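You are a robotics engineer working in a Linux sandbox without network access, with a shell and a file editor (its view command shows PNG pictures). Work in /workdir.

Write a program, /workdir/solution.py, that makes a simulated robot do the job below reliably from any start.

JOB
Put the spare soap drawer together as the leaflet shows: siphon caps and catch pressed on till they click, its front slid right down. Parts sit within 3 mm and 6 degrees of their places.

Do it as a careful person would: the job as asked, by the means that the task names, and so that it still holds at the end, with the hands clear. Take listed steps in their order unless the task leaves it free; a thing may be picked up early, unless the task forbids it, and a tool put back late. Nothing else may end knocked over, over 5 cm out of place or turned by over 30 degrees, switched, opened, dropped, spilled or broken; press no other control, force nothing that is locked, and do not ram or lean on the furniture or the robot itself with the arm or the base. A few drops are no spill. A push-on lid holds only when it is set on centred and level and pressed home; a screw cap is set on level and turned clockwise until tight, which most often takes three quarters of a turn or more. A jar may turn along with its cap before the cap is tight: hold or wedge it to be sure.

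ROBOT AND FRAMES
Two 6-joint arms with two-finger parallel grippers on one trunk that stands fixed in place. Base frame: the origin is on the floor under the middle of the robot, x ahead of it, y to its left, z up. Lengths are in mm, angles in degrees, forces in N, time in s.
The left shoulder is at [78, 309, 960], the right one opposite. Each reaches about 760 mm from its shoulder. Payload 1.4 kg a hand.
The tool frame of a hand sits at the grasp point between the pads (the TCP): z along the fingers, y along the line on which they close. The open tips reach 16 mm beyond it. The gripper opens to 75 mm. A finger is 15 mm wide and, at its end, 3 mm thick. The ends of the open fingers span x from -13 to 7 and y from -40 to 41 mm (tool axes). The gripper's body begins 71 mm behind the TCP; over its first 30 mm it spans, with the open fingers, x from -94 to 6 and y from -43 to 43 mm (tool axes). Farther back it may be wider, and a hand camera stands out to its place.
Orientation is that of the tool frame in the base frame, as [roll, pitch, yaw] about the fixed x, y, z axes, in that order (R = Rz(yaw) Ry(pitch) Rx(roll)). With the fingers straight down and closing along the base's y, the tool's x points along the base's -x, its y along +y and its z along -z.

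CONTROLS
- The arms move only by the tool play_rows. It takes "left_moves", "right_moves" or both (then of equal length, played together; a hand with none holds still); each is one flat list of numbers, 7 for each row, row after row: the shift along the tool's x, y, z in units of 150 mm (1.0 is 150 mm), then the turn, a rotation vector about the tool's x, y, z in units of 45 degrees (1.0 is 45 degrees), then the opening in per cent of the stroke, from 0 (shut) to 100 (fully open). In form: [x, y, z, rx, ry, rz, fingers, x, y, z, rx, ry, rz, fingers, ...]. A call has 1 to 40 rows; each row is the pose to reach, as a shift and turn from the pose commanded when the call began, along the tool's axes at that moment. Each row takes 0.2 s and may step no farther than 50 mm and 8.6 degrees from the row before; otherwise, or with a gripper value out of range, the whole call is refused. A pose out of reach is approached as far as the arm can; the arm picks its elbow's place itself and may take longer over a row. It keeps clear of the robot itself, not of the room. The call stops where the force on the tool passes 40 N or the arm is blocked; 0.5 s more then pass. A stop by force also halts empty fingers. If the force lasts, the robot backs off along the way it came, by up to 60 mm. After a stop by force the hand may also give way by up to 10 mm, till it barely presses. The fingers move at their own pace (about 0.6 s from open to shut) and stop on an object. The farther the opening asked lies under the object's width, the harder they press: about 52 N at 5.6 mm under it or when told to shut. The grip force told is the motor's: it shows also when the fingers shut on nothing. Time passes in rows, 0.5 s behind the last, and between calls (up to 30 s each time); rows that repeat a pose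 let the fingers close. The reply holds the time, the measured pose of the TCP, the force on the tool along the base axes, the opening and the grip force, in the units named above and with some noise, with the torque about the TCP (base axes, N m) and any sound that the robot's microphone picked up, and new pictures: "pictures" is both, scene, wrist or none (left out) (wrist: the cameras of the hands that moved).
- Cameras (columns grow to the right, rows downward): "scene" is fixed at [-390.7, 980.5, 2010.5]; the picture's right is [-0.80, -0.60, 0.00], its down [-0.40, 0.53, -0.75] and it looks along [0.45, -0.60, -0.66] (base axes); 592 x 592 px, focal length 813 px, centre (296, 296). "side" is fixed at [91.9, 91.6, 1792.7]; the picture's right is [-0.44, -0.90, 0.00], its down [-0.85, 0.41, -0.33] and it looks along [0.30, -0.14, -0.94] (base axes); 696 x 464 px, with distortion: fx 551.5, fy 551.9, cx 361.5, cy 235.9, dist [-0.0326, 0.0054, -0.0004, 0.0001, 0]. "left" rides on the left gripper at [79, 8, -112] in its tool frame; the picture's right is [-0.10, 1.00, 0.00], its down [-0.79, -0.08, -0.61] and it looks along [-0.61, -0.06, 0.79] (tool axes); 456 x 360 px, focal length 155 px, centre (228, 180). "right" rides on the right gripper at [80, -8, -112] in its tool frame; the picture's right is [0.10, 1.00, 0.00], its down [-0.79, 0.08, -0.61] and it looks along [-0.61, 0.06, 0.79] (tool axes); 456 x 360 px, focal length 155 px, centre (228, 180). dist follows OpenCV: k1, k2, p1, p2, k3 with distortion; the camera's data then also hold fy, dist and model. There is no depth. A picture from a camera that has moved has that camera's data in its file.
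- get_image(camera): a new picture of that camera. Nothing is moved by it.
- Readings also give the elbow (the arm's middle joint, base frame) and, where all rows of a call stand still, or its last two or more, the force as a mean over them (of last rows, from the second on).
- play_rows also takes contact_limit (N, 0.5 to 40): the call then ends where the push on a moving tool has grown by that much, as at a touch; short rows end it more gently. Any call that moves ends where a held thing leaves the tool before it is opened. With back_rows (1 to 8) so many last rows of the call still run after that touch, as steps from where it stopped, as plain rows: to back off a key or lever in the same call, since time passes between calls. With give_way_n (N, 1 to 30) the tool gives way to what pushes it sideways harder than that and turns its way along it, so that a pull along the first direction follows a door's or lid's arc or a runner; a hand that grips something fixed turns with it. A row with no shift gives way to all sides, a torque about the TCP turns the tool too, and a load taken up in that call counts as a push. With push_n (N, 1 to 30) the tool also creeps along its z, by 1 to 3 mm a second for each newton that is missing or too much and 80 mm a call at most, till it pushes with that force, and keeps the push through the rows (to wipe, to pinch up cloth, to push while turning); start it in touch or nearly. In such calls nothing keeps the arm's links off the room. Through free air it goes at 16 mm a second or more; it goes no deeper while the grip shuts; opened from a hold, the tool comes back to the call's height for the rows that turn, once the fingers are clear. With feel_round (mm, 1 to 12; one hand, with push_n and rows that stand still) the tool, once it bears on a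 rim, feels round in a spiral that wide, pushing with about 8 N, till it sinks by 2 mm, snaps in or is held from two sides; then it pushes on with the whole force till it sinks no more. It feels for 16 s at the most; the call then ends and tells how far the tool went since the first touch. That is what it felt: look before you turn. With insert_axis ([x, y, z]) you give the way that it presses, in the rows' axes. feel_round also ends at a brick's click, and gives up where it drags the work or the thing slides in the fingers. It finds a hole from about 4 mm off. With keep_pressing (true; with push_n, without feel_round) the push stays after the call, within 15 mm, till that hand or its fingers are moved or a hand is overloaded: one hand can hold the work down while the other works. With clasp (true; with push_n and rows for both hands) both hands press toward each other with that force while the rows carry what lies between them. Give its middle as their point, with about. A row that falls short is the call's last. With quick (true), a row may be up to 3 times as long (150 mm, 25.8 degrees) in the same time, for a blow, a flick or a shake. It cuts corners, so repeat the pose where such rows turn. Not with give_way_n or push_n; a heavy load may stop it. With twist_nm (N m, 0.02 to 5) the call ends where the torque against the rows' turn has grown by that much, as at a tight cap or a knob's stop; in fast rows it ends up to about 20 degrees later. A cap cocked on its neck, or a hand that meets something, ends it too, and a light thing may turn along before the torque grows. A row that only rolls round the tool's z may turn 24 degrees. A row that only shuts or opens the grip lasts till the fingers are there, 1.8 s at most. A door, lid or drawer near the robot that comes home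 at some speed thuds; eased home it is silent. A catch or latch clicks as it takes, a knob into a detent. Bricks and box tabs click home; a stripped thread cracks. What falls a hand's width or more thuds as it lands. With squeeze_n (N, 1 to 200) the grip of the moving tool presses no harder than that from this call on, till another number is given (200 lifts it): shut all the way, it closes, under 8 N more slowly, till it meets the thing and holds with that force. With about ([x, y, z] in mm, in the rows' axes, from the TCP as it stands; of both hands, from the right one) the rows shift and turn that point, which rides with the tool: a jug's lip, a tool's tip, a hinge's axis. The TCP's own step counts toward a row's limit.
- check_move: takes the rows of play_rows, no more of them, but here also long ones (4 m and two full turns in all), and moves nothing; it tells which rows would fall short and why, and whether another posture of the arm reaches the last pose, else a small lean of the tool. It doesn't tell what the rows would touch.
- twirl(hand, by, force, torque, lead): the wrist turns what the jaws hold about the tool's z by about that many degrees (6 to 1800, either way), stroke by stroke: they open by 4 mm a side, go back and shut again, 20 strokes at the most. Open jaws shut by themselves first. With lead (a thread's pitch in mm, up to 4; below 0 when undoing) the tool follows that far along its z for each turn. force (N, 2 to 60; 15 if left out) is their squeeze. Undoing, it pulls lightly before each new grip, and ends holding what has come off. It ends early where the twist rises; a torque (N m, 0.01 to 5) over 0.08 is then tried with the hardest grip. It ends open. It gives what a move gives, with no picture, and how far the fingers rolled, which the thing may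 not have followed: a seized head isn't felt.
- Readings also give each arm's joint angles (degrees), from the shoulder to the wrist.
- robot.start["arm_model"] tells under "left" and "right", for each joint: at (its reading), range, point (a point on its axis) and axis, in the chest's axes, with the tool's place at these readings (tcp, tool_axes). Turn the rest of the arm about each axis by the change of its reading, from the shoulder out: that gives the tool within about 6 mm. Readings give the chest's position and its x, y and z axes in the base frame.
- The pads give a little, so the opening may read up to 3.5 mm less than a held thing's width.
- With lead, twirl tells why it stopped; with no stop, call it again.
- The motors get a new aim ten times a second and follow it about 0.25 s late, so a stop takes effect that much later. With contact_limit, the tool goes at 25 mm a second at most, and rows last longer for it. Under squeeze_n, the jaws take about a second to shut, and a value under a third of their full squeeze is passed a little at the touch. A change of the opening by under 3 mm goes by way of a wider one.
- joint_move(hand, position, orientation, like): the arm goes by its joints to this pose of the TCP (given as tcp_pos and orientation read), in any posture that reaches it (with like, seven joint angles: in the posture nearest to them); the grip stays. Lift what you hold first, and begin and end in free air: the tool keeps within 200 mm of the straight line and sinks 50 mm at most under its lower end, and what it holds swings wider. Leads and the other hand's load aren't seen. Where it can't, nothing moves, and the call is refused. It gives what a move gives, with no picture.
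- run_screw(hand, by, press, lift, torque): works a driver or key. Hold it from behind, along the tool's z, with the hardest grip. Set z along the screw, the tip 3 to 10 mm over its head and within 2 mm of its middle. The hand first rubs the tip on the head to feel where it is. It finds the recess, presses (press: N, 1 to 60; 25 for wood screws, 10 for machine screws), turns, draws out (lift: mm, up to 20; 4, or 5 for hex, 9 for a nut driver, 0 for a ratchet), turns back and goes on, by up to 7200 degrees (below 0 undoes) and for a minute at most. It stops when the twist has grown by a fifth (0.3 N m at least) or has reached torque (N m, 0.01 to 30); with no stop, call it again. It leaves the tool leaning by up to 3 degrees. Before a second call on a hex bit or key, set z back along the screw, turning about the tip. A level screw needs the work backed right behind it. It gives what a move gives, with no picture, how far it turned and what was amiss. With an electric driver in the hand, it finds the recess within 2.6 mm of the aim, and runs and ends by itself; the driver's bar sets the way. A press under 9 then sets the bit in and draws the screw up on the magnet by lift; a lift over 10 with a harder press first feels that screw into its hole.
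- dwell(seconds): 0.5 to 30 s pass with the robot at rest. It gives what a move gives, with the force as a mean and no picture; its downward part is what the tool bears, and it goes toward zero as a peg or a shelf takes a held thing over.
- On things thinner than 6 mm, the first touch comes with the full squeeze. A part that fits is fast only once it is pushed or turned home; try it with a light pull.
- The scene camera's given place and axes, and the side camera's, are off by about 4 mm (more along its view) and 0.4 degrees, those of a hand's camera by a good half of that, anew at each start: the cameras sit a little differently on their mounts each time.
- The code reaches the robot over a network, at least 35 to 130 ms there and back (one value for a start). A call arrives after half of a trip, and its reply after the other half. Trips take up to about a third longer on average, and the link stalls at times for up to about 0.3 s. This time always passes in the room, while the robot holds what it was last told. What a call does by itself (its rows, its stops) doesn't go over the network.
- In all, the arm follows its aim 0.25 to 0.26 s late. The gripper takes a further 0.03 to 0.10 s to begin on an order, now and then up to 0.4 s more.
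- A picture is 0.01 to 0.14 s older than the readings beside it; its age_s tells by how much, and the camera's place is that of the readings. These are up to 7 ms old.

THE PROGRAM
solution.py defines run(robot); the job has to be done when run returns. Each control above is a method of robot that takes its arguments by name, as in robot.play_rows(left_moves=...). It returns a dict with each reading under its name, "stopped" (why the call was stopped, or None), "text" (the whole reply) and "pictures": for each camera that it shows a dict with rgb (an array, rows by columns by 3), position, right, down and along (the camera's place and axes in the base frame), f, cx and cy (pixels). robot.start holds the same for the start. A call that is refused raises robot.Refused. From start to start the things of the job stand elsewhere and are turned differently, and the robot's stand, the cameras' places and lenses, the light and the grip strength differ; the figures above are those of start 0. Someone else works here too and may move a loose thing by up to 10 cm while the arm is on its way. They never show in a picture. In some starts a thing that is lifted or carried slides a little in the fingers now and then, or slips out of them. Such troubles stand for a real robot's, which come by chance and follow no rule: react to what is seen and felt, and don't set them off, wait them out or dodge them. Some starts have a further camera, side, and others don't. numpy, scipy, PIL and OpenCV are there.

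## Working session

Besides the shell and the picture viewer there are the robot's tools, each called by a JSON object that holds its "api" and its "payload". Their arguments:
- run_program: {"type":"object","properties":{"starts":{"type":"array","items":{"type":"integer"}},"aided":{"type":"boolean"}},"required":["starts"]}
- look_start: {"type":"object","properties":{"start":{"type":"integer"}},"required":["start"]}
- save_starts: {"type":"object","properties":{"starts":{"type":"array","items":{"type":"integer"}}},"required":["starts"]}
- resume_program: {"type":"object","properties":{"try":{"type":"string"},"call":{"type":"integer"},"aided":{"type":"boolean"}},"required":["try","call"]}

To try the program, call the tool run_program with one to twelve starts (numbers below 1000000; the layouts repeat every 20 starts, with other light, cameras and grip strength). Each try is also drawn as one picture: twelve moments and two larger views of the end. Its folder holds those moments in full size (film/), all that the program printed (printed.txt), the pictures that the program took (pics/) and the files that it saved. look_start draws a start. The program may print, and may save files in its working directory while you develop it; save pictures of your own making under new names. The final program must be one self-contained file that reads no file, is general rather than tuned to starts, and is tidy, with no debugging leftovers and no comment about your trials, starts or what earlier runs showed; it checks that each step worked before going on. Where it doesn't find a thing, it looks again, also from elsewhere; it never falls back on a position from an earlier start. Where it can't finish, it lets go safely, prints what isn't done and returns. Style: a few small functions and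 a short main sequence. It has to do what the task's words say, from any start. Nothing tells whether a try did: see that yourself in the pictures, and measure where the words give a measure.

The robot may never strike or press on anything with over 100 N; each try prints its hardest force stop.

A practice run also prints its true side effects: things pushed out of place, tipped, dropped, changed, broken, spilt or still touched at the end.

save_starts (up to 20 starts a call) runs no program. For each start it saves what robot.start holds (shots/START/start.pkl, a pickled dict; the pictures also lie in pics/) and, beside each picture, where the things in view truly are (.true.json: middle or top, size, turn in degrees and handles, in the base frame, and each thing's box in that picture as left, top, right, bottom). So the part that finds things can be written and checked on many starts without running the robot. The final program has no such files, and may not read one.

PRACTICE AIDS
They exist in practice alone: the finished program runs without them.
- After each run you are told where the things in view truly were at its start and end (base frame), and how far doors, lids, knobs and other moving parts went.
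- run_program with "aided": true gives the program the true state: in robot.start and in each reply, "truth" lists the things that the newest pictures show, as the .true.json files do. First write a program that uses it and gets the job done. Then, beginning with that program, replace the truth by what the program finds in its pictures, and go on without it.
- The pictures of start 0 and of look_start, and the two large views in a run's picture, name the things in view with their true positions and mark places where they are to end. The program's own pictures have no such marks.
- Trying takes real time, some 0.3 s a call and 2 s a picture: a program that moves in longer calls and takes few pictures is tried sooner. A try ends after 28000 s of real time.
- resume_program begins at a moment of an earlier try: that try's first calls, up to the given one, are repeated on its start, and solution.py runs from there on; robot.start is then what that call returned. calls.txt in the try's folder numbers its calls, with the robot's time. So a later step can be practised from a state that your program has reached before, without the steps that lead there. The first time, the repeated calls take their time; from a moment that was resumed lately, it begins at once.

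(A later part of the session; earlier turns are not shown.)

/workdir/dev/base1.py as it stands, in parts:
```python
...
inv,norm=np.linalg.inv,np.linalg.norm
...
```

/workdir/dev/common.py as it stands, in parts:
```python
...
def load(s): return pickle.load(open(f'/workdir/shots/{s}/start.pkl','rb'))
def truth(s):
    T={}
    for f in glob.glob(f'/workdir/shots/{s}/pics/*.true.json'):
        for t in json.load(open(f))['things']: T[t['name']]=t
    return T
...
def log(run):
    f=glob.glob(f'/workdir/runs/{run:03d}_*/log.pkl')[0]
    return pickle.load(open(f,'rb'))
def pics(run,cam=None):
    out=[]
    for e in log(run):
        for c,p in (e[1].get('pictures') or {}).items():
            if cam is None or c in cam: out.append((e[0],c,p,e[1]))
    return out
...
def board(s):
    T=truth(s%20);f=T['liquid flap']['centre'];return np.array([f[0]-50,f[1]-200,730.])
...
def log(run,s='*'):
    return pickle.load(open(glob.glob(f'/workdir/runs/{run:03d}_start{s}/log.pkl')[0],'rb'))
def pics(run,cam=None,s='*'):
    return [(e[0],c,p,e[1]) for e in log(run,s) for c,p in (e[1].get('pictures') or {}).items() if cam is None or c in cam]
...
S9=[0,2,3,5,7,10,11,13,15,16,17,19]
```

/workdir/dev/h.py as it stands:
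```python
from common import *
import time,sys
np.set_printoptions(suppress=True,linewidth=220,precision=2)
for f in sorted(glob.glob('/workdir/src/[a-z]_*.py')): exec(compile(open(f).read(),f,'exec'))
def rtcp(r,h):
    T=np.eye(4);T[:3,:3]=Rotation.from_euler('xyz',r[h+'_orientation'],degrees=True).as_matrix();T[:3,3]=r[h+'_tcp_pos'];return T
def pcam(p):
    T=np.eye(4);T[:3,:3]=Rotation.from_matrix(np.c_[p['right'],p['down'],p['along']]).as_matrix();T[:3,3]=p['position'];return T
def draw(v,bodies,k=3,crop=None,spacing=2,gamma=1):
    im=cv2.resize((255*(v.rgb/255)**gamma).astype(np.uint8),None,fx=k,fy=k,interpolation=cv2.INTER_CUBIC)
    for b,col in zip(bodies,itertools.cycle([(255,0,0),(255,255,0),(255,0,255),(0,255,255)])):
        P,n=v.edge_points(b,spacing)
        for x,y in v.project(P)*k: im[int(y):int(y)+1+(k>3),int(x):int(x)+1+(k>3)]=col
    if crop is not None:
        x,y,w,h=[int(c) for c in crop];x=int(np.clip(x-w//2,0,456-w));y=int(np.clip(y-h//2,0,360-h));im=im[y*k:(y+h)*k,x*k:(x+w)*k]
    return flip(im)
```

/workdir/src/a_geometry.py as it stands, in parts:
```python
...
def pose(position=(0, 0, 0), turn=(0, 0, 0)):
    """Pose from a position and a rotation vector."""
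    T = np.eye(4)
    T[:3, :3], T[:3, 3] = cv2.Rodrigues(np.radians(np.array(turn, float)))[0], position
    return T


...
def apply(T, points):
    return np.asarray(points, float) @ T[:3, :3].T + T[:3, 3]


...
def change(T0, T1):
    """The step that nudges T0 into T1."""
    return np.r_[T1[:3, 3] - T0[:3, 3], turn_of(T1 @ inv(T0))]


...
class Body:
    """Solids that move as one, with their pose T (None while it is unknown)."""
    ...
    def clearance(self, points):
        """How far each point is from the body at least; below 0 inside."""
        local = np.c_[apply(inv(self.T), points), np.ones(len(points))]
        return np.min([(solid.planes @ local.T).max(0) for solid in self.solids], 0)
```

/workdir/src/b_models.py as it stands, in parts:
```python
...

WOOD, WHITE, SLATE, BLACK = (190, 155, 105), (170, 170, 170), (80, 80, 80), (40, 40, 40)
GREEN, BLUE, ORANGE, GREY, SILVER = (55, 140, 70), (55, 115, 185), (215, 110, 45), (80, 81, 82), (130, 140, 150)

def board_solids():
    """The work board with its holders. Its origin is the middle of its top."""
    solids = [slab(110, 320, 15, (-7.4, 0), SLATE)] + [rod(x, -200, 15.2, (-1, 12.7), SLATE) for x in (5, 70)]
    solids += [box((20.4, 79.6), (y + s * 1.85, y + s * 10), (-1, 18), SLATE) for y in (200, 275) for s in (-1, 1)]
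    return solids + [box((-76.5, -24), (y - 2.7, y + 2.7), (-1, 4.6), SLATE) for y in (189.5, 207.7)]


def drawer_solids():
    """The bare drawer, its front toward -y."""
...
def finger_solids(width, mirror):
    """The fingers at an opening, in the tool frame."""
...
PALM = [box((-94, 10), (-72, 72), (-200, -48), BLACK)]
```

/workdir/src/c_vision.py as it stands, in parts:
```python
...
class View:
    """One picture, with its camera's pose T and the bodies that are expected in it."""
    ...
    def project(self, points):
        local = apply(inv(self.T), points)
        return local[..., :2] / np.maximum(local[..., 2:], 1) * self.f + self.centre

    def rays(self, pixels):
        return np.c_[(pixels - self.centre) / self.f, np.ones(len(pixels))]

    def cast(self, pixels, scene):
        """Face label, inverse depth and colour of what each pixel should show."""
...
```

```bash
cd /workdir/src; cat >> b_models.py <<'E'

def cap_solids(colour):
    return [rod(0, 0, 9.15, (0, 37.7), colour), rod(0, 0, 5.6, (37, 69), colour)]


def catch_solids():
    return [rod(0, 0, 9.1, (0, 18), ORANGE), box((0, 31.5), (-7.5, 7.5), (14, 18), ORANGE)]


def plate_solids(colour):
    return [box((-34.25, 34.25), (-1.5, 1.5), (0, 54.8), colour), box((-16, 16), (-1.5, 1.5), (54, 74), colour)]


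def cover_solids(l=62, w=24.5, t=3, f0=-18, f1=18, fw=3, fh=28, h1=-32, h2=48, hy=12, r1=7.5, r2=7.5):
    holes = [rod(x, y, r, (1, t + 0.05), SLATE) for x, y, r in ((h1, 0, r1), (h2, hy, r2), (h2, -hy, r2))]
    return [box((-l, l), (-w, w), (0, t), BLUE), box((f0, f1), (-fw, fw), (1, fh), BLUE)] + holes


def front_solids(x0=-2.55, x1=11.7, w=81.5, h=78, b=-11.5, gi=67.7, go=81.4, gt=60, gb=57, hw=44, h0=10, h1=28):
    rails = [box((b, x0), (s * gi, s * go), (0, gt), SILVER, 30) for s in (-1, 1)]
    return rails + [box((x0, x1), (-w, w), (0, h), SILVER, 30), box((b, x0), (-go, go), (gb, gt), SILVER, 30),
                    box((10, x1 + 0.05), (-hw, hw), (h0, h1), SLATE)]

E
cat >> ../dev/h.py <<'E'
NAMES={'green siphon cap':(lambda:cap_solids(GREEN),(0,0,34.5),0),'blue siphon cap':(lambda:cap_solids(BLUE),(0,0,34.5),0),'release catch':(catch_solids,(11.5,0,9),0),'liquid flap':(lambda:plate_solids(GREY),(0,0,37),90),'lint comb':(lambda:plate_solids(BLACK),(0,0,37),90),'softener cover':(cover_solids,(0,0,14),0),'drawer front':(front_solids,(0,0,39),0)}
def truepose(t):
    T=pose(t['centre'],(0,0,t['yaw']+NAMES[t['name']][2]))@pose(-np.array(NAMES[t['name']][1]))
    if t['tilt']==0: T[2,3]=t['foot_top_z'][0]
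    return T
def views9(tags=None,starts=S9):
    import common
    lock={(s,tag):T for s,tag,c,T,left,q in pickle.load(open('/workdir/dev/lock9.pkl','rb'))};BS,DS=board_solids(),drawer_solids();SS={n:x[0]() for n,x in NAMES.items()}
    for s in starts:
        O=common.board(s);tr=truth(s)
        for tag,c,p,r in pics(9,None,s):
            if tag=='start' or (tags and tag not in tags): continue
            T=lock[s,tag];H=T@inv(pcam(p))@rtcp(r,c)
            v=View(p,T,[Body(BS,pose(O)),Body(DS,pose(O)),Body(finger_solids(75,1 if c=='right' else -1),H),Body(PALM,H)])
            v.parts={n:Body(SS[n],truepose(tr[n])) for n in NAMES if n in tr};v.s,v.tag,v.tr,v.O=s,tag,tr,O
            yield v
E
cd ../dev; cat > t13.py <<'E'
from h import *
cols=dict(wood=WOOD,white=WHITE,slate=SLATE,green=GREEN,blue=BLUE,orange=ORANGE,silver=SILVER,top=tuple(np.add(SILVER,30)),grey=GREY)
for v in views9(['R1']):
    uv=np.stack(np.meshgrid(np.arange(456),np.arange(360)),-1).reshape(-1,2)+.5
    lab,near,col=v.cast(uv,v.scene+list(v.parts.values()));out=[]
    g=apply(v.T,v.rays(uv))-v.T[:3,3];hit=v.T[:3,3]+g*((720-v.T[2,3])/g[:,2:]);table=(g[:,2]<0)&(abs(hit-v.O)[:,:2]<[150,380]).all(1)
    L=np.log(v.smooth.reshape(-1,3)+5)
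    for n,c in cols.items():
        m=(col==c).all(1)&(table if n=='wood' else True);m=cv2.erode(m.reshape(360,456).astype(np.uint8),np.ones((3,3))).ravel()>0
        if m.sum()>10 and n!='grey': x=L[m];out.append(f"{n} {np.median(x[:,0]-x[:,1]):.2f} {np.median(x[:,2]-x[:,1]):.2f} {np.exp(np.percentile(x[:,1],[10,50,90])).astype(int)}".replace('0.','.'))
    print(v.s,'|'.join(out))
E
python t13.py
```

```text
0 wood .14 -.24 [108 135 164]|white .01 -.04 [ 85 129 159]|slate -.04 .03 [55 79 89]|green -.59 -.41 [ 86 100 127]|blue -.55 .36 [44 63 77]|orange .34 -.31 [128 138 140]|silver .01 .00 [ 84  99 109]|top -.04 .04 [ 86 132 199]
2 wood .14 -.23 [ 90 110 149]|white .03 -.05 [ 78 113 140]|slate -.03 .03 [38 65 78]|green -.63 -.45 [ 54  66 105]|blue -.60 .38 [45 51 68]|orange .42 -.40 [105 111 113]|silver -.04 .03 [60 72 77]|top -.04 .04 [109 138 161]
3 wood .13 -.24 [ 93 120 175]|white .00 -.05 [ 86 130 161]|slate -.06 .02 [45 75 91]|green -.63 -.44 [ 74  89 138]|blue -.53 .36 [51 63 85]|orange .41 -.44 [109 130 133]|silver -.07 .03 [57 76 92]|top -.07 .04 [ 59 151 188]
5 wood .18 -.27 [114 135 169]|white .04 -.07 [ 91 138 174]|slate -.01 .00 [52 85 98]|green -.55 -.46 [ 78  94 124]|blue -.56 .35 [48 64 77]|orange .41 -.36 [133 144 146]|silver -.01 .00 [ 88 104 118]|top -.01 .01 [ 77 142 167]
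7 wood .10 -.23 [ 88 111 133]|white -.04 -.03 [ 77 119 139]|slate -.10 .05 [57 73 89]|green -.71 -.41 [ 68  79 109]|blue -.65 .39 [45 53 66]|orange .34 -.28 [113 117 124]|silver -.04 -.03 [ 80  92 114]|top -.10 .05 [123 152 188]
10 wood .12 -.22 [102 159 179]|white .02 -.05 [ 91 131 159]|slate -.04 .03 [46 74 91]|green -.60 -.42 [ 67  90 144]|blue -.52 .38 [57 65 92]|orange .42 -.41 [ 82 122 131]|silver -.04 .03 [ 73  98 112]|top -.05 .04 [ 68 170 191]
11 wood .08 -.25 [ 91 127 152]|white -.06 -.04 [ 88 142 178]|slate -.11 .02 [53 85 94]|green -.69 -.44 [ 75  89 119]|blue -.64 .39 [56 67 78]|orange .34 -.34 [133 142 148]|silver -.12 .04 [ 95 107 113]|top -.11 .03 [122 132 142]
13 wood .10 -.21 [123 153 187]|white -.01 -.04 [106 150 187]|slate -.07 .04 [ 54  89 104]|green -.64 -.44 [ 74  92 147]|blue -.61 .37 [ 64  72 112]|orange .40 -.41 [133 139 143]|silver -.07 .02 [ 79 100 114]|top -.08 .05 [ 71 148 196]
15 wood .12 -.25 [ 89 137 164]|white -.01 -.06 [ 90 143 187]|slate -.07 .02 [ 52  91 104]|green -.69 -.46 [58 72 86]|blue -.60 .34 [54 62 77]|orange .32 -.30 [147 162 166]|silver -.07 .01 [ 86 102 110]|top -.07 .02 [113 119 162]
16 wood .10 -.25 [ 79 141 154]|white -.03 -.06 [ 88 144 183]|slate -.09 .01 [ 52  90 100]|green -.69 -.45 [ 65  75 104]|blue -.63 .36 [54 64 76]|orange .27 -.33 [151 155 158]|silver -.09 .01 [ 93 102 117]|top -.09 .02 [104 116 124]
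17 wood .16 -.26 [103 127 153]|white .03 -.07 [ 85 123 157]|slate -.03 .01 [41 75 87]|green -.60 -.45 [ 64  88 142]|blue -.60 .36 [48 55 70]|orange .42 -.38 [110 125 128]|silver -.03 -.00 [ 76  91 103]|top -.04 .03 [ 58 129 160]
19 wood .13 -.24 [124 136 145]|white -.01 -.06 [ 85 130 171]|slate -.06 .02 [48 81 96]|green -.65 -.47 [ 71  84 115]|blue -.61 .36 [51 58 70]|orange .42 -.46 [ 94 126 129]|silver -.08 .04 [ 60  82 115]|top -.06 .02 [ 67 139 177]
```

```bash
cd /workdir/src; python - <<'E'
s=open('b_models.py').read()
old=s[s.index('WOOD, WHITE'):s.index('\n\ndef board_solids')]
new='''WOOD, WHITE, SLATE, BLACK = (180, 160, 126), (165, 165, 157), (85, 90, 92), (40, 40, 40)
GREEN, BLUE, ORANGE, SILVER = (60, 115, 73), (52, 95, 138), (220, 150, 104), (135, 143, 147)
PALETTE = [WOOD, WHITE, SLATE, BLACK, GREEN, BLUE, ORANGE]
'''
open('b_models.py','w').write(s.replace(old,new))
E
sed -i 's/plate_solids(GREY)/plate_solids(SLATE)/' ../dev/h.py
cat >> c_vision.py <<'E'

def tone(rgb):
    """Two measures of hue and one of brightness, each in units of its usual scatter."""
    return np.log(np.float32(rgb) + 4) @ np.float32([[12, 0, 0], [-12, -12, 4], [0, 12, 0]])


def likeness(tones, colour):
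    """From 0 to 1: how surely each tone is that colour of the palette rather than another."""
    distance = np.stack([((tones - shade) ** 2).sum(-1) for shade in tone(PALETTE)])
    weight = np.exp(0.5 * (distance.min(0) - distance))
    return weight[PALETTE.index(colour)] / weight.sum(0)


def unexplained(view, colour):
    """Picture of where a colour shows although the scene has nothing of that colour there."""
    tones = tone(view.smooth)
    tones -= np.median(tones[likeness(tones, WOOD) > 0.5], 0) - tone(WOOD)
    coarse = np.mgrid[1.5:view.size[0]:3, 1.5:view.size[1]:3].T
    expected = view.cast(coarse.reshape(-1, 2), view.scene)[2].reshape(*coarse.shape[:2], 3)
    known = cv2.dilate(likeness(tone(expected), colour), np.ones((3, 3)))
    return likeness(tones, colour) * (1 - cv2.resize(known, view.size))


def guesses(view, thing, board, count=3):
    """The likeliest poses of a thing that rests on or by the board, judged by its colour and outline."""
    image = np.pad(unexplained(view, thing.colour), 1)
    cloud = rng.uniform(thing.corners.min(0) - 7, thing.corners.max(0) + 7, (6000, 3))
    gap = Body(thing.solids, np.eye(4)).clearance(cloud)
    inner, outer = cloud[gap < 0][:70], cloud[(gap > 3) & (gap < 7)][:70]
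    n = 5000
    rest = np.array(thing.rests)[rng.integers(len(thing.rests), size=n)]
    R = Rotation.from_rotvec(rng.uniform(-np.pi, np.pi, (n, 1)) * [0, 0, 1]).as_matrix() @ rest[:, :3, :3]
    row, column = np.unravel_index(rng.choice(image.size, n, p=(image ** 2 + 1e-9).ravel() / (image ** 2 + 1e-9).sum()), image.shape)
    rays = view.rays(np.c_[column, row] - 0.5) @ view.T[:3, :3].T
    offset = np.einsum("nij,nj->ni", R, inner[rng.integers(len(inner), size=n)])
    drop = board[2, 3] + rest[:, 2, 3] + offset[:, 2] - view.T[2, 3]
    t = view.T[:3, 3] + rays * (drop / np.minimum(rays[:, 2], -0.01))[:, None] - offset
    for spread in (5, 4, 3, 2, 1, 0):
        pixels = view.project(np.r_[inner, outer] @ R.transpose(0, 2, 1) + t[:, None])
        seen = cv2.remap(image, np.float32(pixels + 0.5), None, cv2.INTER_LINEAR)
        score = seen[:, :len(inner)].mean(1) - 0.7 * seen[:, len(inner):].mean(1)
        score -= (abs(t[:, :2] - board[:2, 3] - [-40, 0]) > [220, 480]).any(1)
        order = np.argsort(-score)
        if spread:
            parent = np.r_[order[:60], np.repeat(order[:60], 20)]
            step = rng.normal(size=(len(parent), 6)) * spread * thing.freedom * (np.arange(len(parent)) >= 60)[:, None]
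            R, t = Rotation.from_rotvec(step[:, 3:], degrees=True).as_matrix() @ R[parent], t[parent] + step[:, :3]
    T = np.eye(4)
    T[:3, :3], T[:3, 3] = R[order[0]], t[order[0]]
    return T, score[order[0]]

E
cd ../dev; cat > t14.py <<'E'
from h import *
COL={'green siphon cap':GREEN,'blue siphon cap':BLUE,'release catch':ORANGE,'softener cover':BLUE,'drawer front':WHITE}
for v in views9(['R0','R1','L0','L1']):
    out=[]
    if v.tag=='R0':
        th=Body(v.scene[1].solids);th.colour=WHITE;th.rests=[np.eye(4)];th.freedom=np.array([2,2,.5,.2,.2,1]);sc=v.scene;v.scene=sc[2:]
        T,s=guesses(v,th,pose((410,-30,730)));v.scene=sc;out.append(f'drawer {s:.2f} {change(sc[1].T,T)[[0,1,5]].round()}')
    for n,c in COL.items():
        if n not in v.parts or (n=='softener cover')!=(v.tag[0]=='L'): continue
        th=v.parts[n];th.colour=c;th.rests=[np.eye(4)];th.freedom=np.array([1,1,0,0,0,2] if n!='softener cover' else [1,1,.7,1,1,1.5]);t=time.time()
        T,s=guesses(v,th,v.scene[0].T);out.append(f'{n[:9]} {s:.2f} {change(th.T,T)[[0,1] if "cap" in n else [0,1,5]].round()}')
    print(v.s,v.tag,' | '.join(out),round(time.time()-t,1))
E
python t14.py | sed 's/\.\]/]/g; s/\. / /g; s/  */ /g'
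```

```text
0 R0 drawer 0.36 [76 7 71] | green sip 0.77 [ 7 -3] | blue siph 0.67 [0 2] | release c 0.71 [-4 -1 5] | drawer fr 0.63 [ 30 -31 0] 0.3
0 L0 softener 0.66 [ 5 -3 -176] 0.3
0 R1 green sip 0.77 [6 1] | blue siph 0.80 [-1 0] | release c 0.83 [ 1 -24 -174] | drawer fr 0.53 [ 38 -19 179] 0.3
0 L1 softener 0.59 [ 4 -4 -179] 0.3
2 R0 drawer 0.39 [203 124 90] | green sip 0.83 [-1 -0] | blue siph 0.74 [ 4 -3] | release c 0.82 [-1 -1 -7] | drawer fr 0.45 [181 272 88] 0.4
2 L0 softener 0.62 [-11 2 7] 0.4
2 R1 green sip 0.81 [4 0] | blue siph 0.78 [-1 -1] | release c 0.82 [-0 1 1] | drawer fr 0.36 [ 4 -12 180] 0.4
2 L1 softener 0.67 [12 2 -8] 0.4
3 R0 drawer 0.40 [ 3 -4 1] | green sip 0.82 [ 3 -0] | blue siph 0.74 [-4 -0] | release c 0.87 [ 0 0 -10] | drawer fr 0.36 [ 27 -29 174] 0.4
3 L0 softener 0.44 [ 27 35 -176] 0.5
3 R1 green sip 0.80 [ 2 -1] | blue siph 0.84 [3 1] | release c 0.80 [ 4 -23 -175] | drawer fr 0.35 [148 301 49] 0.4
3 L1 softener 0.54 [ 5 -21 20] 0.4
5 R0 drawer 0.40 [ 55 17 -108] | green sip 0.83 [1 1] | blue siph 0.79 [1 1] | release c 0.79 [ 1 -0 -80] | drawer fr 0.53 [-210 296 90] 0.4
5 L0 softener 0.49 [-40 11 25] 0.4
5 R1 green sip 0.80 [3 1] | blue siph 0.77 [1 2] | release c 0.78 [-0 -1 0] | drawer fr 0.45 [173 322 53] 0.3
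5 L1 softener 0.59 [ -16 -11 -168] 0.4
7 R0 drawer 0.38 [-10 42 22] | green sip 0.83 [0 0] | blue siph 0.81 [ 2 -0] | release c 0.77 [ 2 -25 -175] | drawer fr 0.46 [ 24 -15 -5] 0.4
7 L0 softener 0.68 [ -7 -13 7] 0.4
7 R1 green sip 0.80 [3 1] | blue siph 0.86 [3 2] | release c 0.84 [ 2 -24 -176] | drawer fr 0.44 [ 35 -26 -5] 0.3
7 L1 softener 0.62 [-7 -6 -6] 0.4
10 R0 drawer 0.40 [102 -41 117] | green sip 0.80 [-5 11] | blue siph 0.70 [-4 7] | release c 0.73 [ 2 4 -6] | drawer fr 0.49 [-212 427 91] 0.3
10 L0 softener 0.62 [ 22 -13 2] 0.5
10 R1 green sip 0.77 [0 1] | blue siph 0.82 [-0 -1] | release c 0.76 [ 1 1 -4] | drawer fr 0.48 [ 3 -11 -0] 0.5
10 L1 softener 0.69 [ 1 -6 172] 0.5
11 R0 drawer 0.41 [ 24 -13 -179] | green sip 0.85 [ 2 -1] | blue siph 0.83 [ 6 -0] | release c 0.79 [-25 3 180] | drawer fr 0.54 [162 -22 146] 0.4
11 L0 softener 0.61 [ 0 -4 179] 0.4
11 R1 green sip 0.80 [1 0] | blue siph 0.78 [-1 -0] | release c 0.82 [-1 0 1] | drawer fr 0.50 [166 -20 161] 0.4
11 L1 softener 0.58 [12 3 6] 0.4
13 R0 drawer 0.35 [131 35 133] | green sip 0.78 [-1 0] | blue siph 0.75 [-2 1] | release c 0.74 [ 3 -3 16] | drawer fr 0.50 [-210 386 91] 0.4
13 L0 softener 0.64 [ 9 -16 8] 0.3
13 R1 green sip 0.78 [2 1] | blue siph 0.76 [5 1] | release c 0.75 [ 0 -1 2] | drawer fr 0.45 [170 451 49] 0.4
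13 L1 softener 0.56 [ 15 -18 -160] 0.4
15 R0 drawer 0.46 [ 2 33 -180] | green sip 0.80 [8 3] | blue siph 0.79 [3 1] | release c 0.71 [ -0 -24 -177] | drawer fr 0.41 [157 245 34] 0.4
15 L0 softener 0.55 [-0 -0 5] 0.4
15 R1 green sip 0.85 [ 2 -0] | blue siph 0.75 [1 0] | release c 0.68 [ 1 -1 4] | drawer fr 0.47 [166 311 59] 0.4
15 L1 softener 0.55 [-6 1 8] 0.4
16 R0 drawer 0.40 [ 122 -20 -109] | green sip 0.83 [1 0] | blue siph 0.81 [0 1] | release c 0.82 [ 0 -2 3] | drawer fr 0.47 [169 40 161] 0.4
16 L0 softener 0.52 [17 4 1] 0.4
16 R1 green sip 0.81 [2 1] | blue siph 0.81 [4 1] | release c 0.69 [ 0 0 -3] | drawer fr 0.49 [177 310 56] 0.4
16 L1 softener 0.60 [9 1 2] 0.4
17 R0 drawer 0.41 [-35 1 9] | green sip 0.77 [-4 0] | blue siph 0.82 [ 3 -1] | release c 0.75 [ 1 -26 -179] | drawer fr 0.42 [160 203 89] 0.4
17 L0 softener 0.59 [ -1 -18 4] 0.4
17 R1 green sip 0.81 [1 0] | blue siph 0.84 [1 0] | release c 0.79 [ 1 -1 4] | drawer fr 0.40 [ 49 -22 176] 0.4
17 L1 softener 0.59 [ -0 -2 179] 0.4
19 R0 drawer 0.38 [ 1 -0 -0] | green sip 0.83 [ 1 -1] | blue siph 0.81 [ 4 -4] | release c 0.78 [ 1 -2 18] | drawer fr 0.45 [141 284 52] 0.3
19 L0 softener 0.53 [-10 -20 -6] 0.4
19 R1 green sip 0.82 [3 1] | blue siph 0.78 [3 1] | release c 0.69 [ 1 0 -1] | drawer fr 0.48 [160 156 162] 0.4
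19 L1 softener 0.55 [ 6 7 10] 0.4
```

```bash
cd /workdir; ls . src dev runs; wc -l src/*; cat src/a_geometry.py src/b_models.py
```

```text
.:
dev
pics
runs
shots
solution.py
src
start0
v

dev:
ba.py
ba1.pkl
base0.py
base1.py
common.py
e1.py
e2.py
e3.py
e4.py
e5.py
e6.py
h.py
kin.py
lock9.pkl
model.py
seq.pkl
t1.py
t10.py
t11.py
t12.py
t13.py
t14.py
t2.py
t3.py
t4.py
t5.py
t6.py
t7.py
t8.py
t9.py
vis.py

runs:
002_start1
003_start1
004_start12
005_start8
006_start8
007_start8
008_start12
009_start0
009_start10
009_start11
009_start13
009_start15
009_start16
009_start17
009_start19
009_start2
009_start3
009_start5
009_start7

src:
a_geometry.py
b_models.py
c_vision.py
d_chain.py
   98 src/a_geometry.py
   70 src/b_models.py
  212 src/c_vision.py
   34 src/d_chain.py
  414 total
"""Puts the spare soap drawer together.

The hand cameras match solid models of the work to their pictures. That tells where the parts are,
how a part sits in the fingers, and how far each arm truly is from where its motors read it.
Lengths are in mm, angles in degrees, poses are 4 x 4 matrices in the base frame.
"""
import itertools

import cv2
import numpy as np
from scipy.linalg import block_diag
from scipy.ndimage import gaussian_filter1d
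from scipy.spatial import ConvexHull
from scipy.spatial.transform import Rotation

inv, norm = np.linalg.inv, np.linalg.norm
rng = np.random.default_rng(0)


# ---------------------------------------------------------------- geometry

def pose(position=(0, 0, 0), turn=(0, 0, 0)):
    """Pose from a position and a rotation vector."""
    T = np.eye(4)
    T[:3, :3], T[:3, 3] = cv2.Rodrigues(np.radians(np.array(turn, float)))[0], position
    return T


def turn_of(T):
    return Rotation.from_matrix(T[:3, :3]).as_rotvec(degrees=True)


def apply(T, points):
    return np.asarray(points, float) @ T[:3, :3].T + T[:3, 3]


def raised(T, height):
    return pose((0, 0, height)) @ T


def nudged(T, step):
    """T shifted by step[:3] and turned about its own origin by step[3:], in outer axes."""
    return pose(T[:3, 3] + step[:3], step[3:]) @ pose(-T[:3, 3]) @ T


def change(T0, T1):
    """The step that nudges T0 into T1."""
    return np.r_[T1[:3, 3] - T0[:3, 3], turn_of(T1 @ inv(T0))]


def doubt(*spreads, axes=np.eye(4)):
    """Covariance of a nudge, from its six standard deviations along the axes of a pose."""
    scaled = block_diag(axes[:3, :3], axes[:3, :3]) * spreads
    return scaled @ scaled.T


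class Solid:
    """Convex piece of a model. The sides of a rounded one count as one face."""

    def __init__(self, corners, colour, rounded=False, lit=0):
        self.corners = np.array(corners, float)
        hull = ConvexHull(self.corners)
        self.planes, face = np.unique(hull.equations.round(4) + 0.0, axis=0, return_inverse=True)
        self.faces = np.array([hash((rounded and abs(p[2]) < 0.9) or tuple(p)) ^ hash(colour) for p in self.planes])
        self.faces[rounded & (abs(self.planes[:, 2]) < 0.9)] ^= hash(tuple(self.corners.flat))
        self.colours = np.array(colour) + lit * (self.planes[:, 2:3] > 0.9)
        self.edges = np.array([[*np.delete(hull.simplices[i], k), face[i], face[j]]
                               for i, others in enumerate(hull.neighbors)
                               for k, j in enumerate(others) if face[i] < face[j]])


def box(xs, ys, zs, colour, lit=0):
    return Solid(list(itertools.product(xs, ys, zs)), colour, lit=lit)


def rod(x, y, radius, zs, colour):
    angles = np.arange(16) * np.pi / 8
    return Solid([(x + radius * np.cos(a), y + radius * np.sin(a), z) for a in angles for z in zs], colour, True)


def slab(half_x, half_y, radius, zs, colour):
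    """Flat piece with round corners."""
    return Solid([(i * (half_x - radius * (1 - np.cos(a))), j * (half_y - radius * (1 - np.sin(a))), z)
                  for i in (-1, 1) for j in (-1, 1) for a in np.linspace(0, np.pi / 2, 5) for z in zs], colour, True)


class Body:
    """Solids that move as one, with their pose T (None while it is unknown)."""

    def __init__(self, solids, T=None):
        self.solids, self.T = solids, T
        self.corners = np.concatenate([solid.corners for solid in solids])

    def clearance(self, points):
        """How far each point is from the body at least; below 0 inside."""
        local = np.c_[apply(inv(self.T), points), np.ones(len(points))]
        return np.min([(solid.planes @ local.T).max(0) for solid in self.solids], 0)


# ---------------------------------------------------------------- models

WOOD, WHITE, SLATE, BLACK = (180, 160, 126), (165, 165, 157), (85, 90, 92), (40, 40, 40)
GREEN, BLUE, ORANGE, SILVER = (60, 115, 73), (52, 95, 138), (220, 150, 104), (135, 143, 147)
PALETTE = [WOOD, WHITE, SLATE, BLACK, GREEN, BLUE, ORANGE]


def board_solids():
    """The work board with its holders. Its origin is the middle of its top."""
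    solids = [slab(110, 320, 15, (-7.4, 0), SLATE)] + [rod(x, -200, 15.2, (-1, 12.7), SLATE) for x in (5, 70)]
    solids += [box((20.4, 79.6), (y + s * 1.85, y + s * 10), (-1, 18), SLATE) for y in (200, 275) for s in (-1, 1)]
    return solids + [box((-76.5, -24), (y - 2.7, y + 2.7), (-1, 4.6), SLATE) for y in (189.5, 207.7)]


def drawer_solids():
    """The bare drawer, its front toward -y."""
    wide, long, high = (-64.7, 64.7), (-120, 139.7), (2.7, 55.9)
    walls = [((-64.7, -62.25), long), ((62.25, 64.7), long), ((8.7, 11.35), long), (wide, (-120, -117.5)),
             (wide, (137.2, 139.7)), ((10, 64.7), (8.6, 11.25)), ((-74, 74), (-123.1, -120.3))]
    solids = [box(xs, ys, high, WHITE, 30) for xs, ys in walls] + [box(wide, long, (2.7, 5.3), WHITE)]
    solids += [rod(36.8, 123.9, 9.15, (4, 55.6), WHITE), rod(36.8, 123.9, 3.55, (55, 64.5), WHITE)]
    for y, colour in ((60, GREEN), (-25, BLUE)):
        solids += [rod(36.7, y, 5, (4, 41.2), WHITE), rod(36.7, y, 2.45, (40, 41.25), BLACK),
                   rod(36.7, y, 11.1, (4, 7.9), colour)]
    for y, s, xs in itertools.product((-20, 100), (-1, 1), ((-63, -57), (3.5, 10))):
        funnel = [(x, y + s * a, z) for x in xs for a, z in ((2.25, 47.6), (5.5, 47.6), (3.9, 54.4), (5.2, 54.4))]
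        solids += [box(xs, (y + s * 2.25, y + s * 5.5), (4, 47.6), WHITE), Solid(funnel, WHITE, lit=30)]
    return solids + [box((-38, -15), (y - 2.4, y + 2.4), (4, 5.4), SLATE) for y in (-74.8, -65.2)]


def finger_solids(width, mirror):
    """The fingers at an opening, in the tool frame."""
    solids = []
    for s in (-1, 1):
        knee_back, base_back = (11.05, 22) if s == mirror else (9.95, 22.4)
        tip = [(-5.4, 0.16, 16), (5.7, 0.16, 16), (5.7, 2.7, 16), (-5.4, 2.7, 16)]
        knee = [(-21.2, 0.1, -3.3), (0.55, 0.1, -3.3), (0.55, knee_back, -3.3), (-21.2, 2.1, -3.3)]
        base = [(-70, 5.1, -52), (8, 2.75, -52), (8, base_back, -52), (-70, 7.1, -52)]
        solids += [Solid([(x, s * (width / 2 + y), z) for x, y, z in end + knee], BLACK) for end in (tip, base)]
    for solid in solids:
        solid.faces[:] = 1
    return solids


PALM = [box((-94, 10), (-72, 72), (-200, -48), BLACK)]


def cap_solids(colour):
    return [rod(0, 0, 9.15, (0, 37.7), colour), rod(0, 0, 5.6, (37, 69), colour)]


def catch_solids():
    return [rod(0, 0, 9.1, (0, 18), ORANGE), box((0, 31.5), (-7.5, 7.5), (14, 18), ORANGE)]


def plate_solids(colour):
    return [box((-34.25, 34.25), (-1.5, 1.5), (0, 54.8), colour), box((-16, 16), (-1.5, 1.5), (54, 74), colour)]


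def cover_solids(l=62, w=24.5, t=3, f0=-18, f1=18, fw=3, fh=28, h1=-32, h2=48, hy=12, r1=7.5, r2=7.5):
    holes = [rod(x, y, r, (1, t + 0.05), SLATE) for x, y, r in ((h1, 0, r1), (h2, hy, r2), (h2, -hy, r2))]
    return [box((-l, l), (-w, w), (0, t), BLUE), box((f0, f1), (-fw, fw), (1, fh), BLUE)] + holes


def front_solids(x0=-2.55, x1=11.7, w=81.5, h=78, b=-11.5, gi=67.7, go=81.4, gt=60, gb=57, hw=44, h0=10, h1=28):
    rails = [box((b, x0), (s * gi, s * go), (0, gt), SILVER, 30) for s in (-1, 1)]
    return rails + [box((x0, x1), (-w, w), (0, h), SILVER, 30), box((b, x0), (-go, go), (gb, gt), SILVER, 30),
                    box((10, x1 + 0.05), (-hw, hw), (h0, h1), SLATE)]
```

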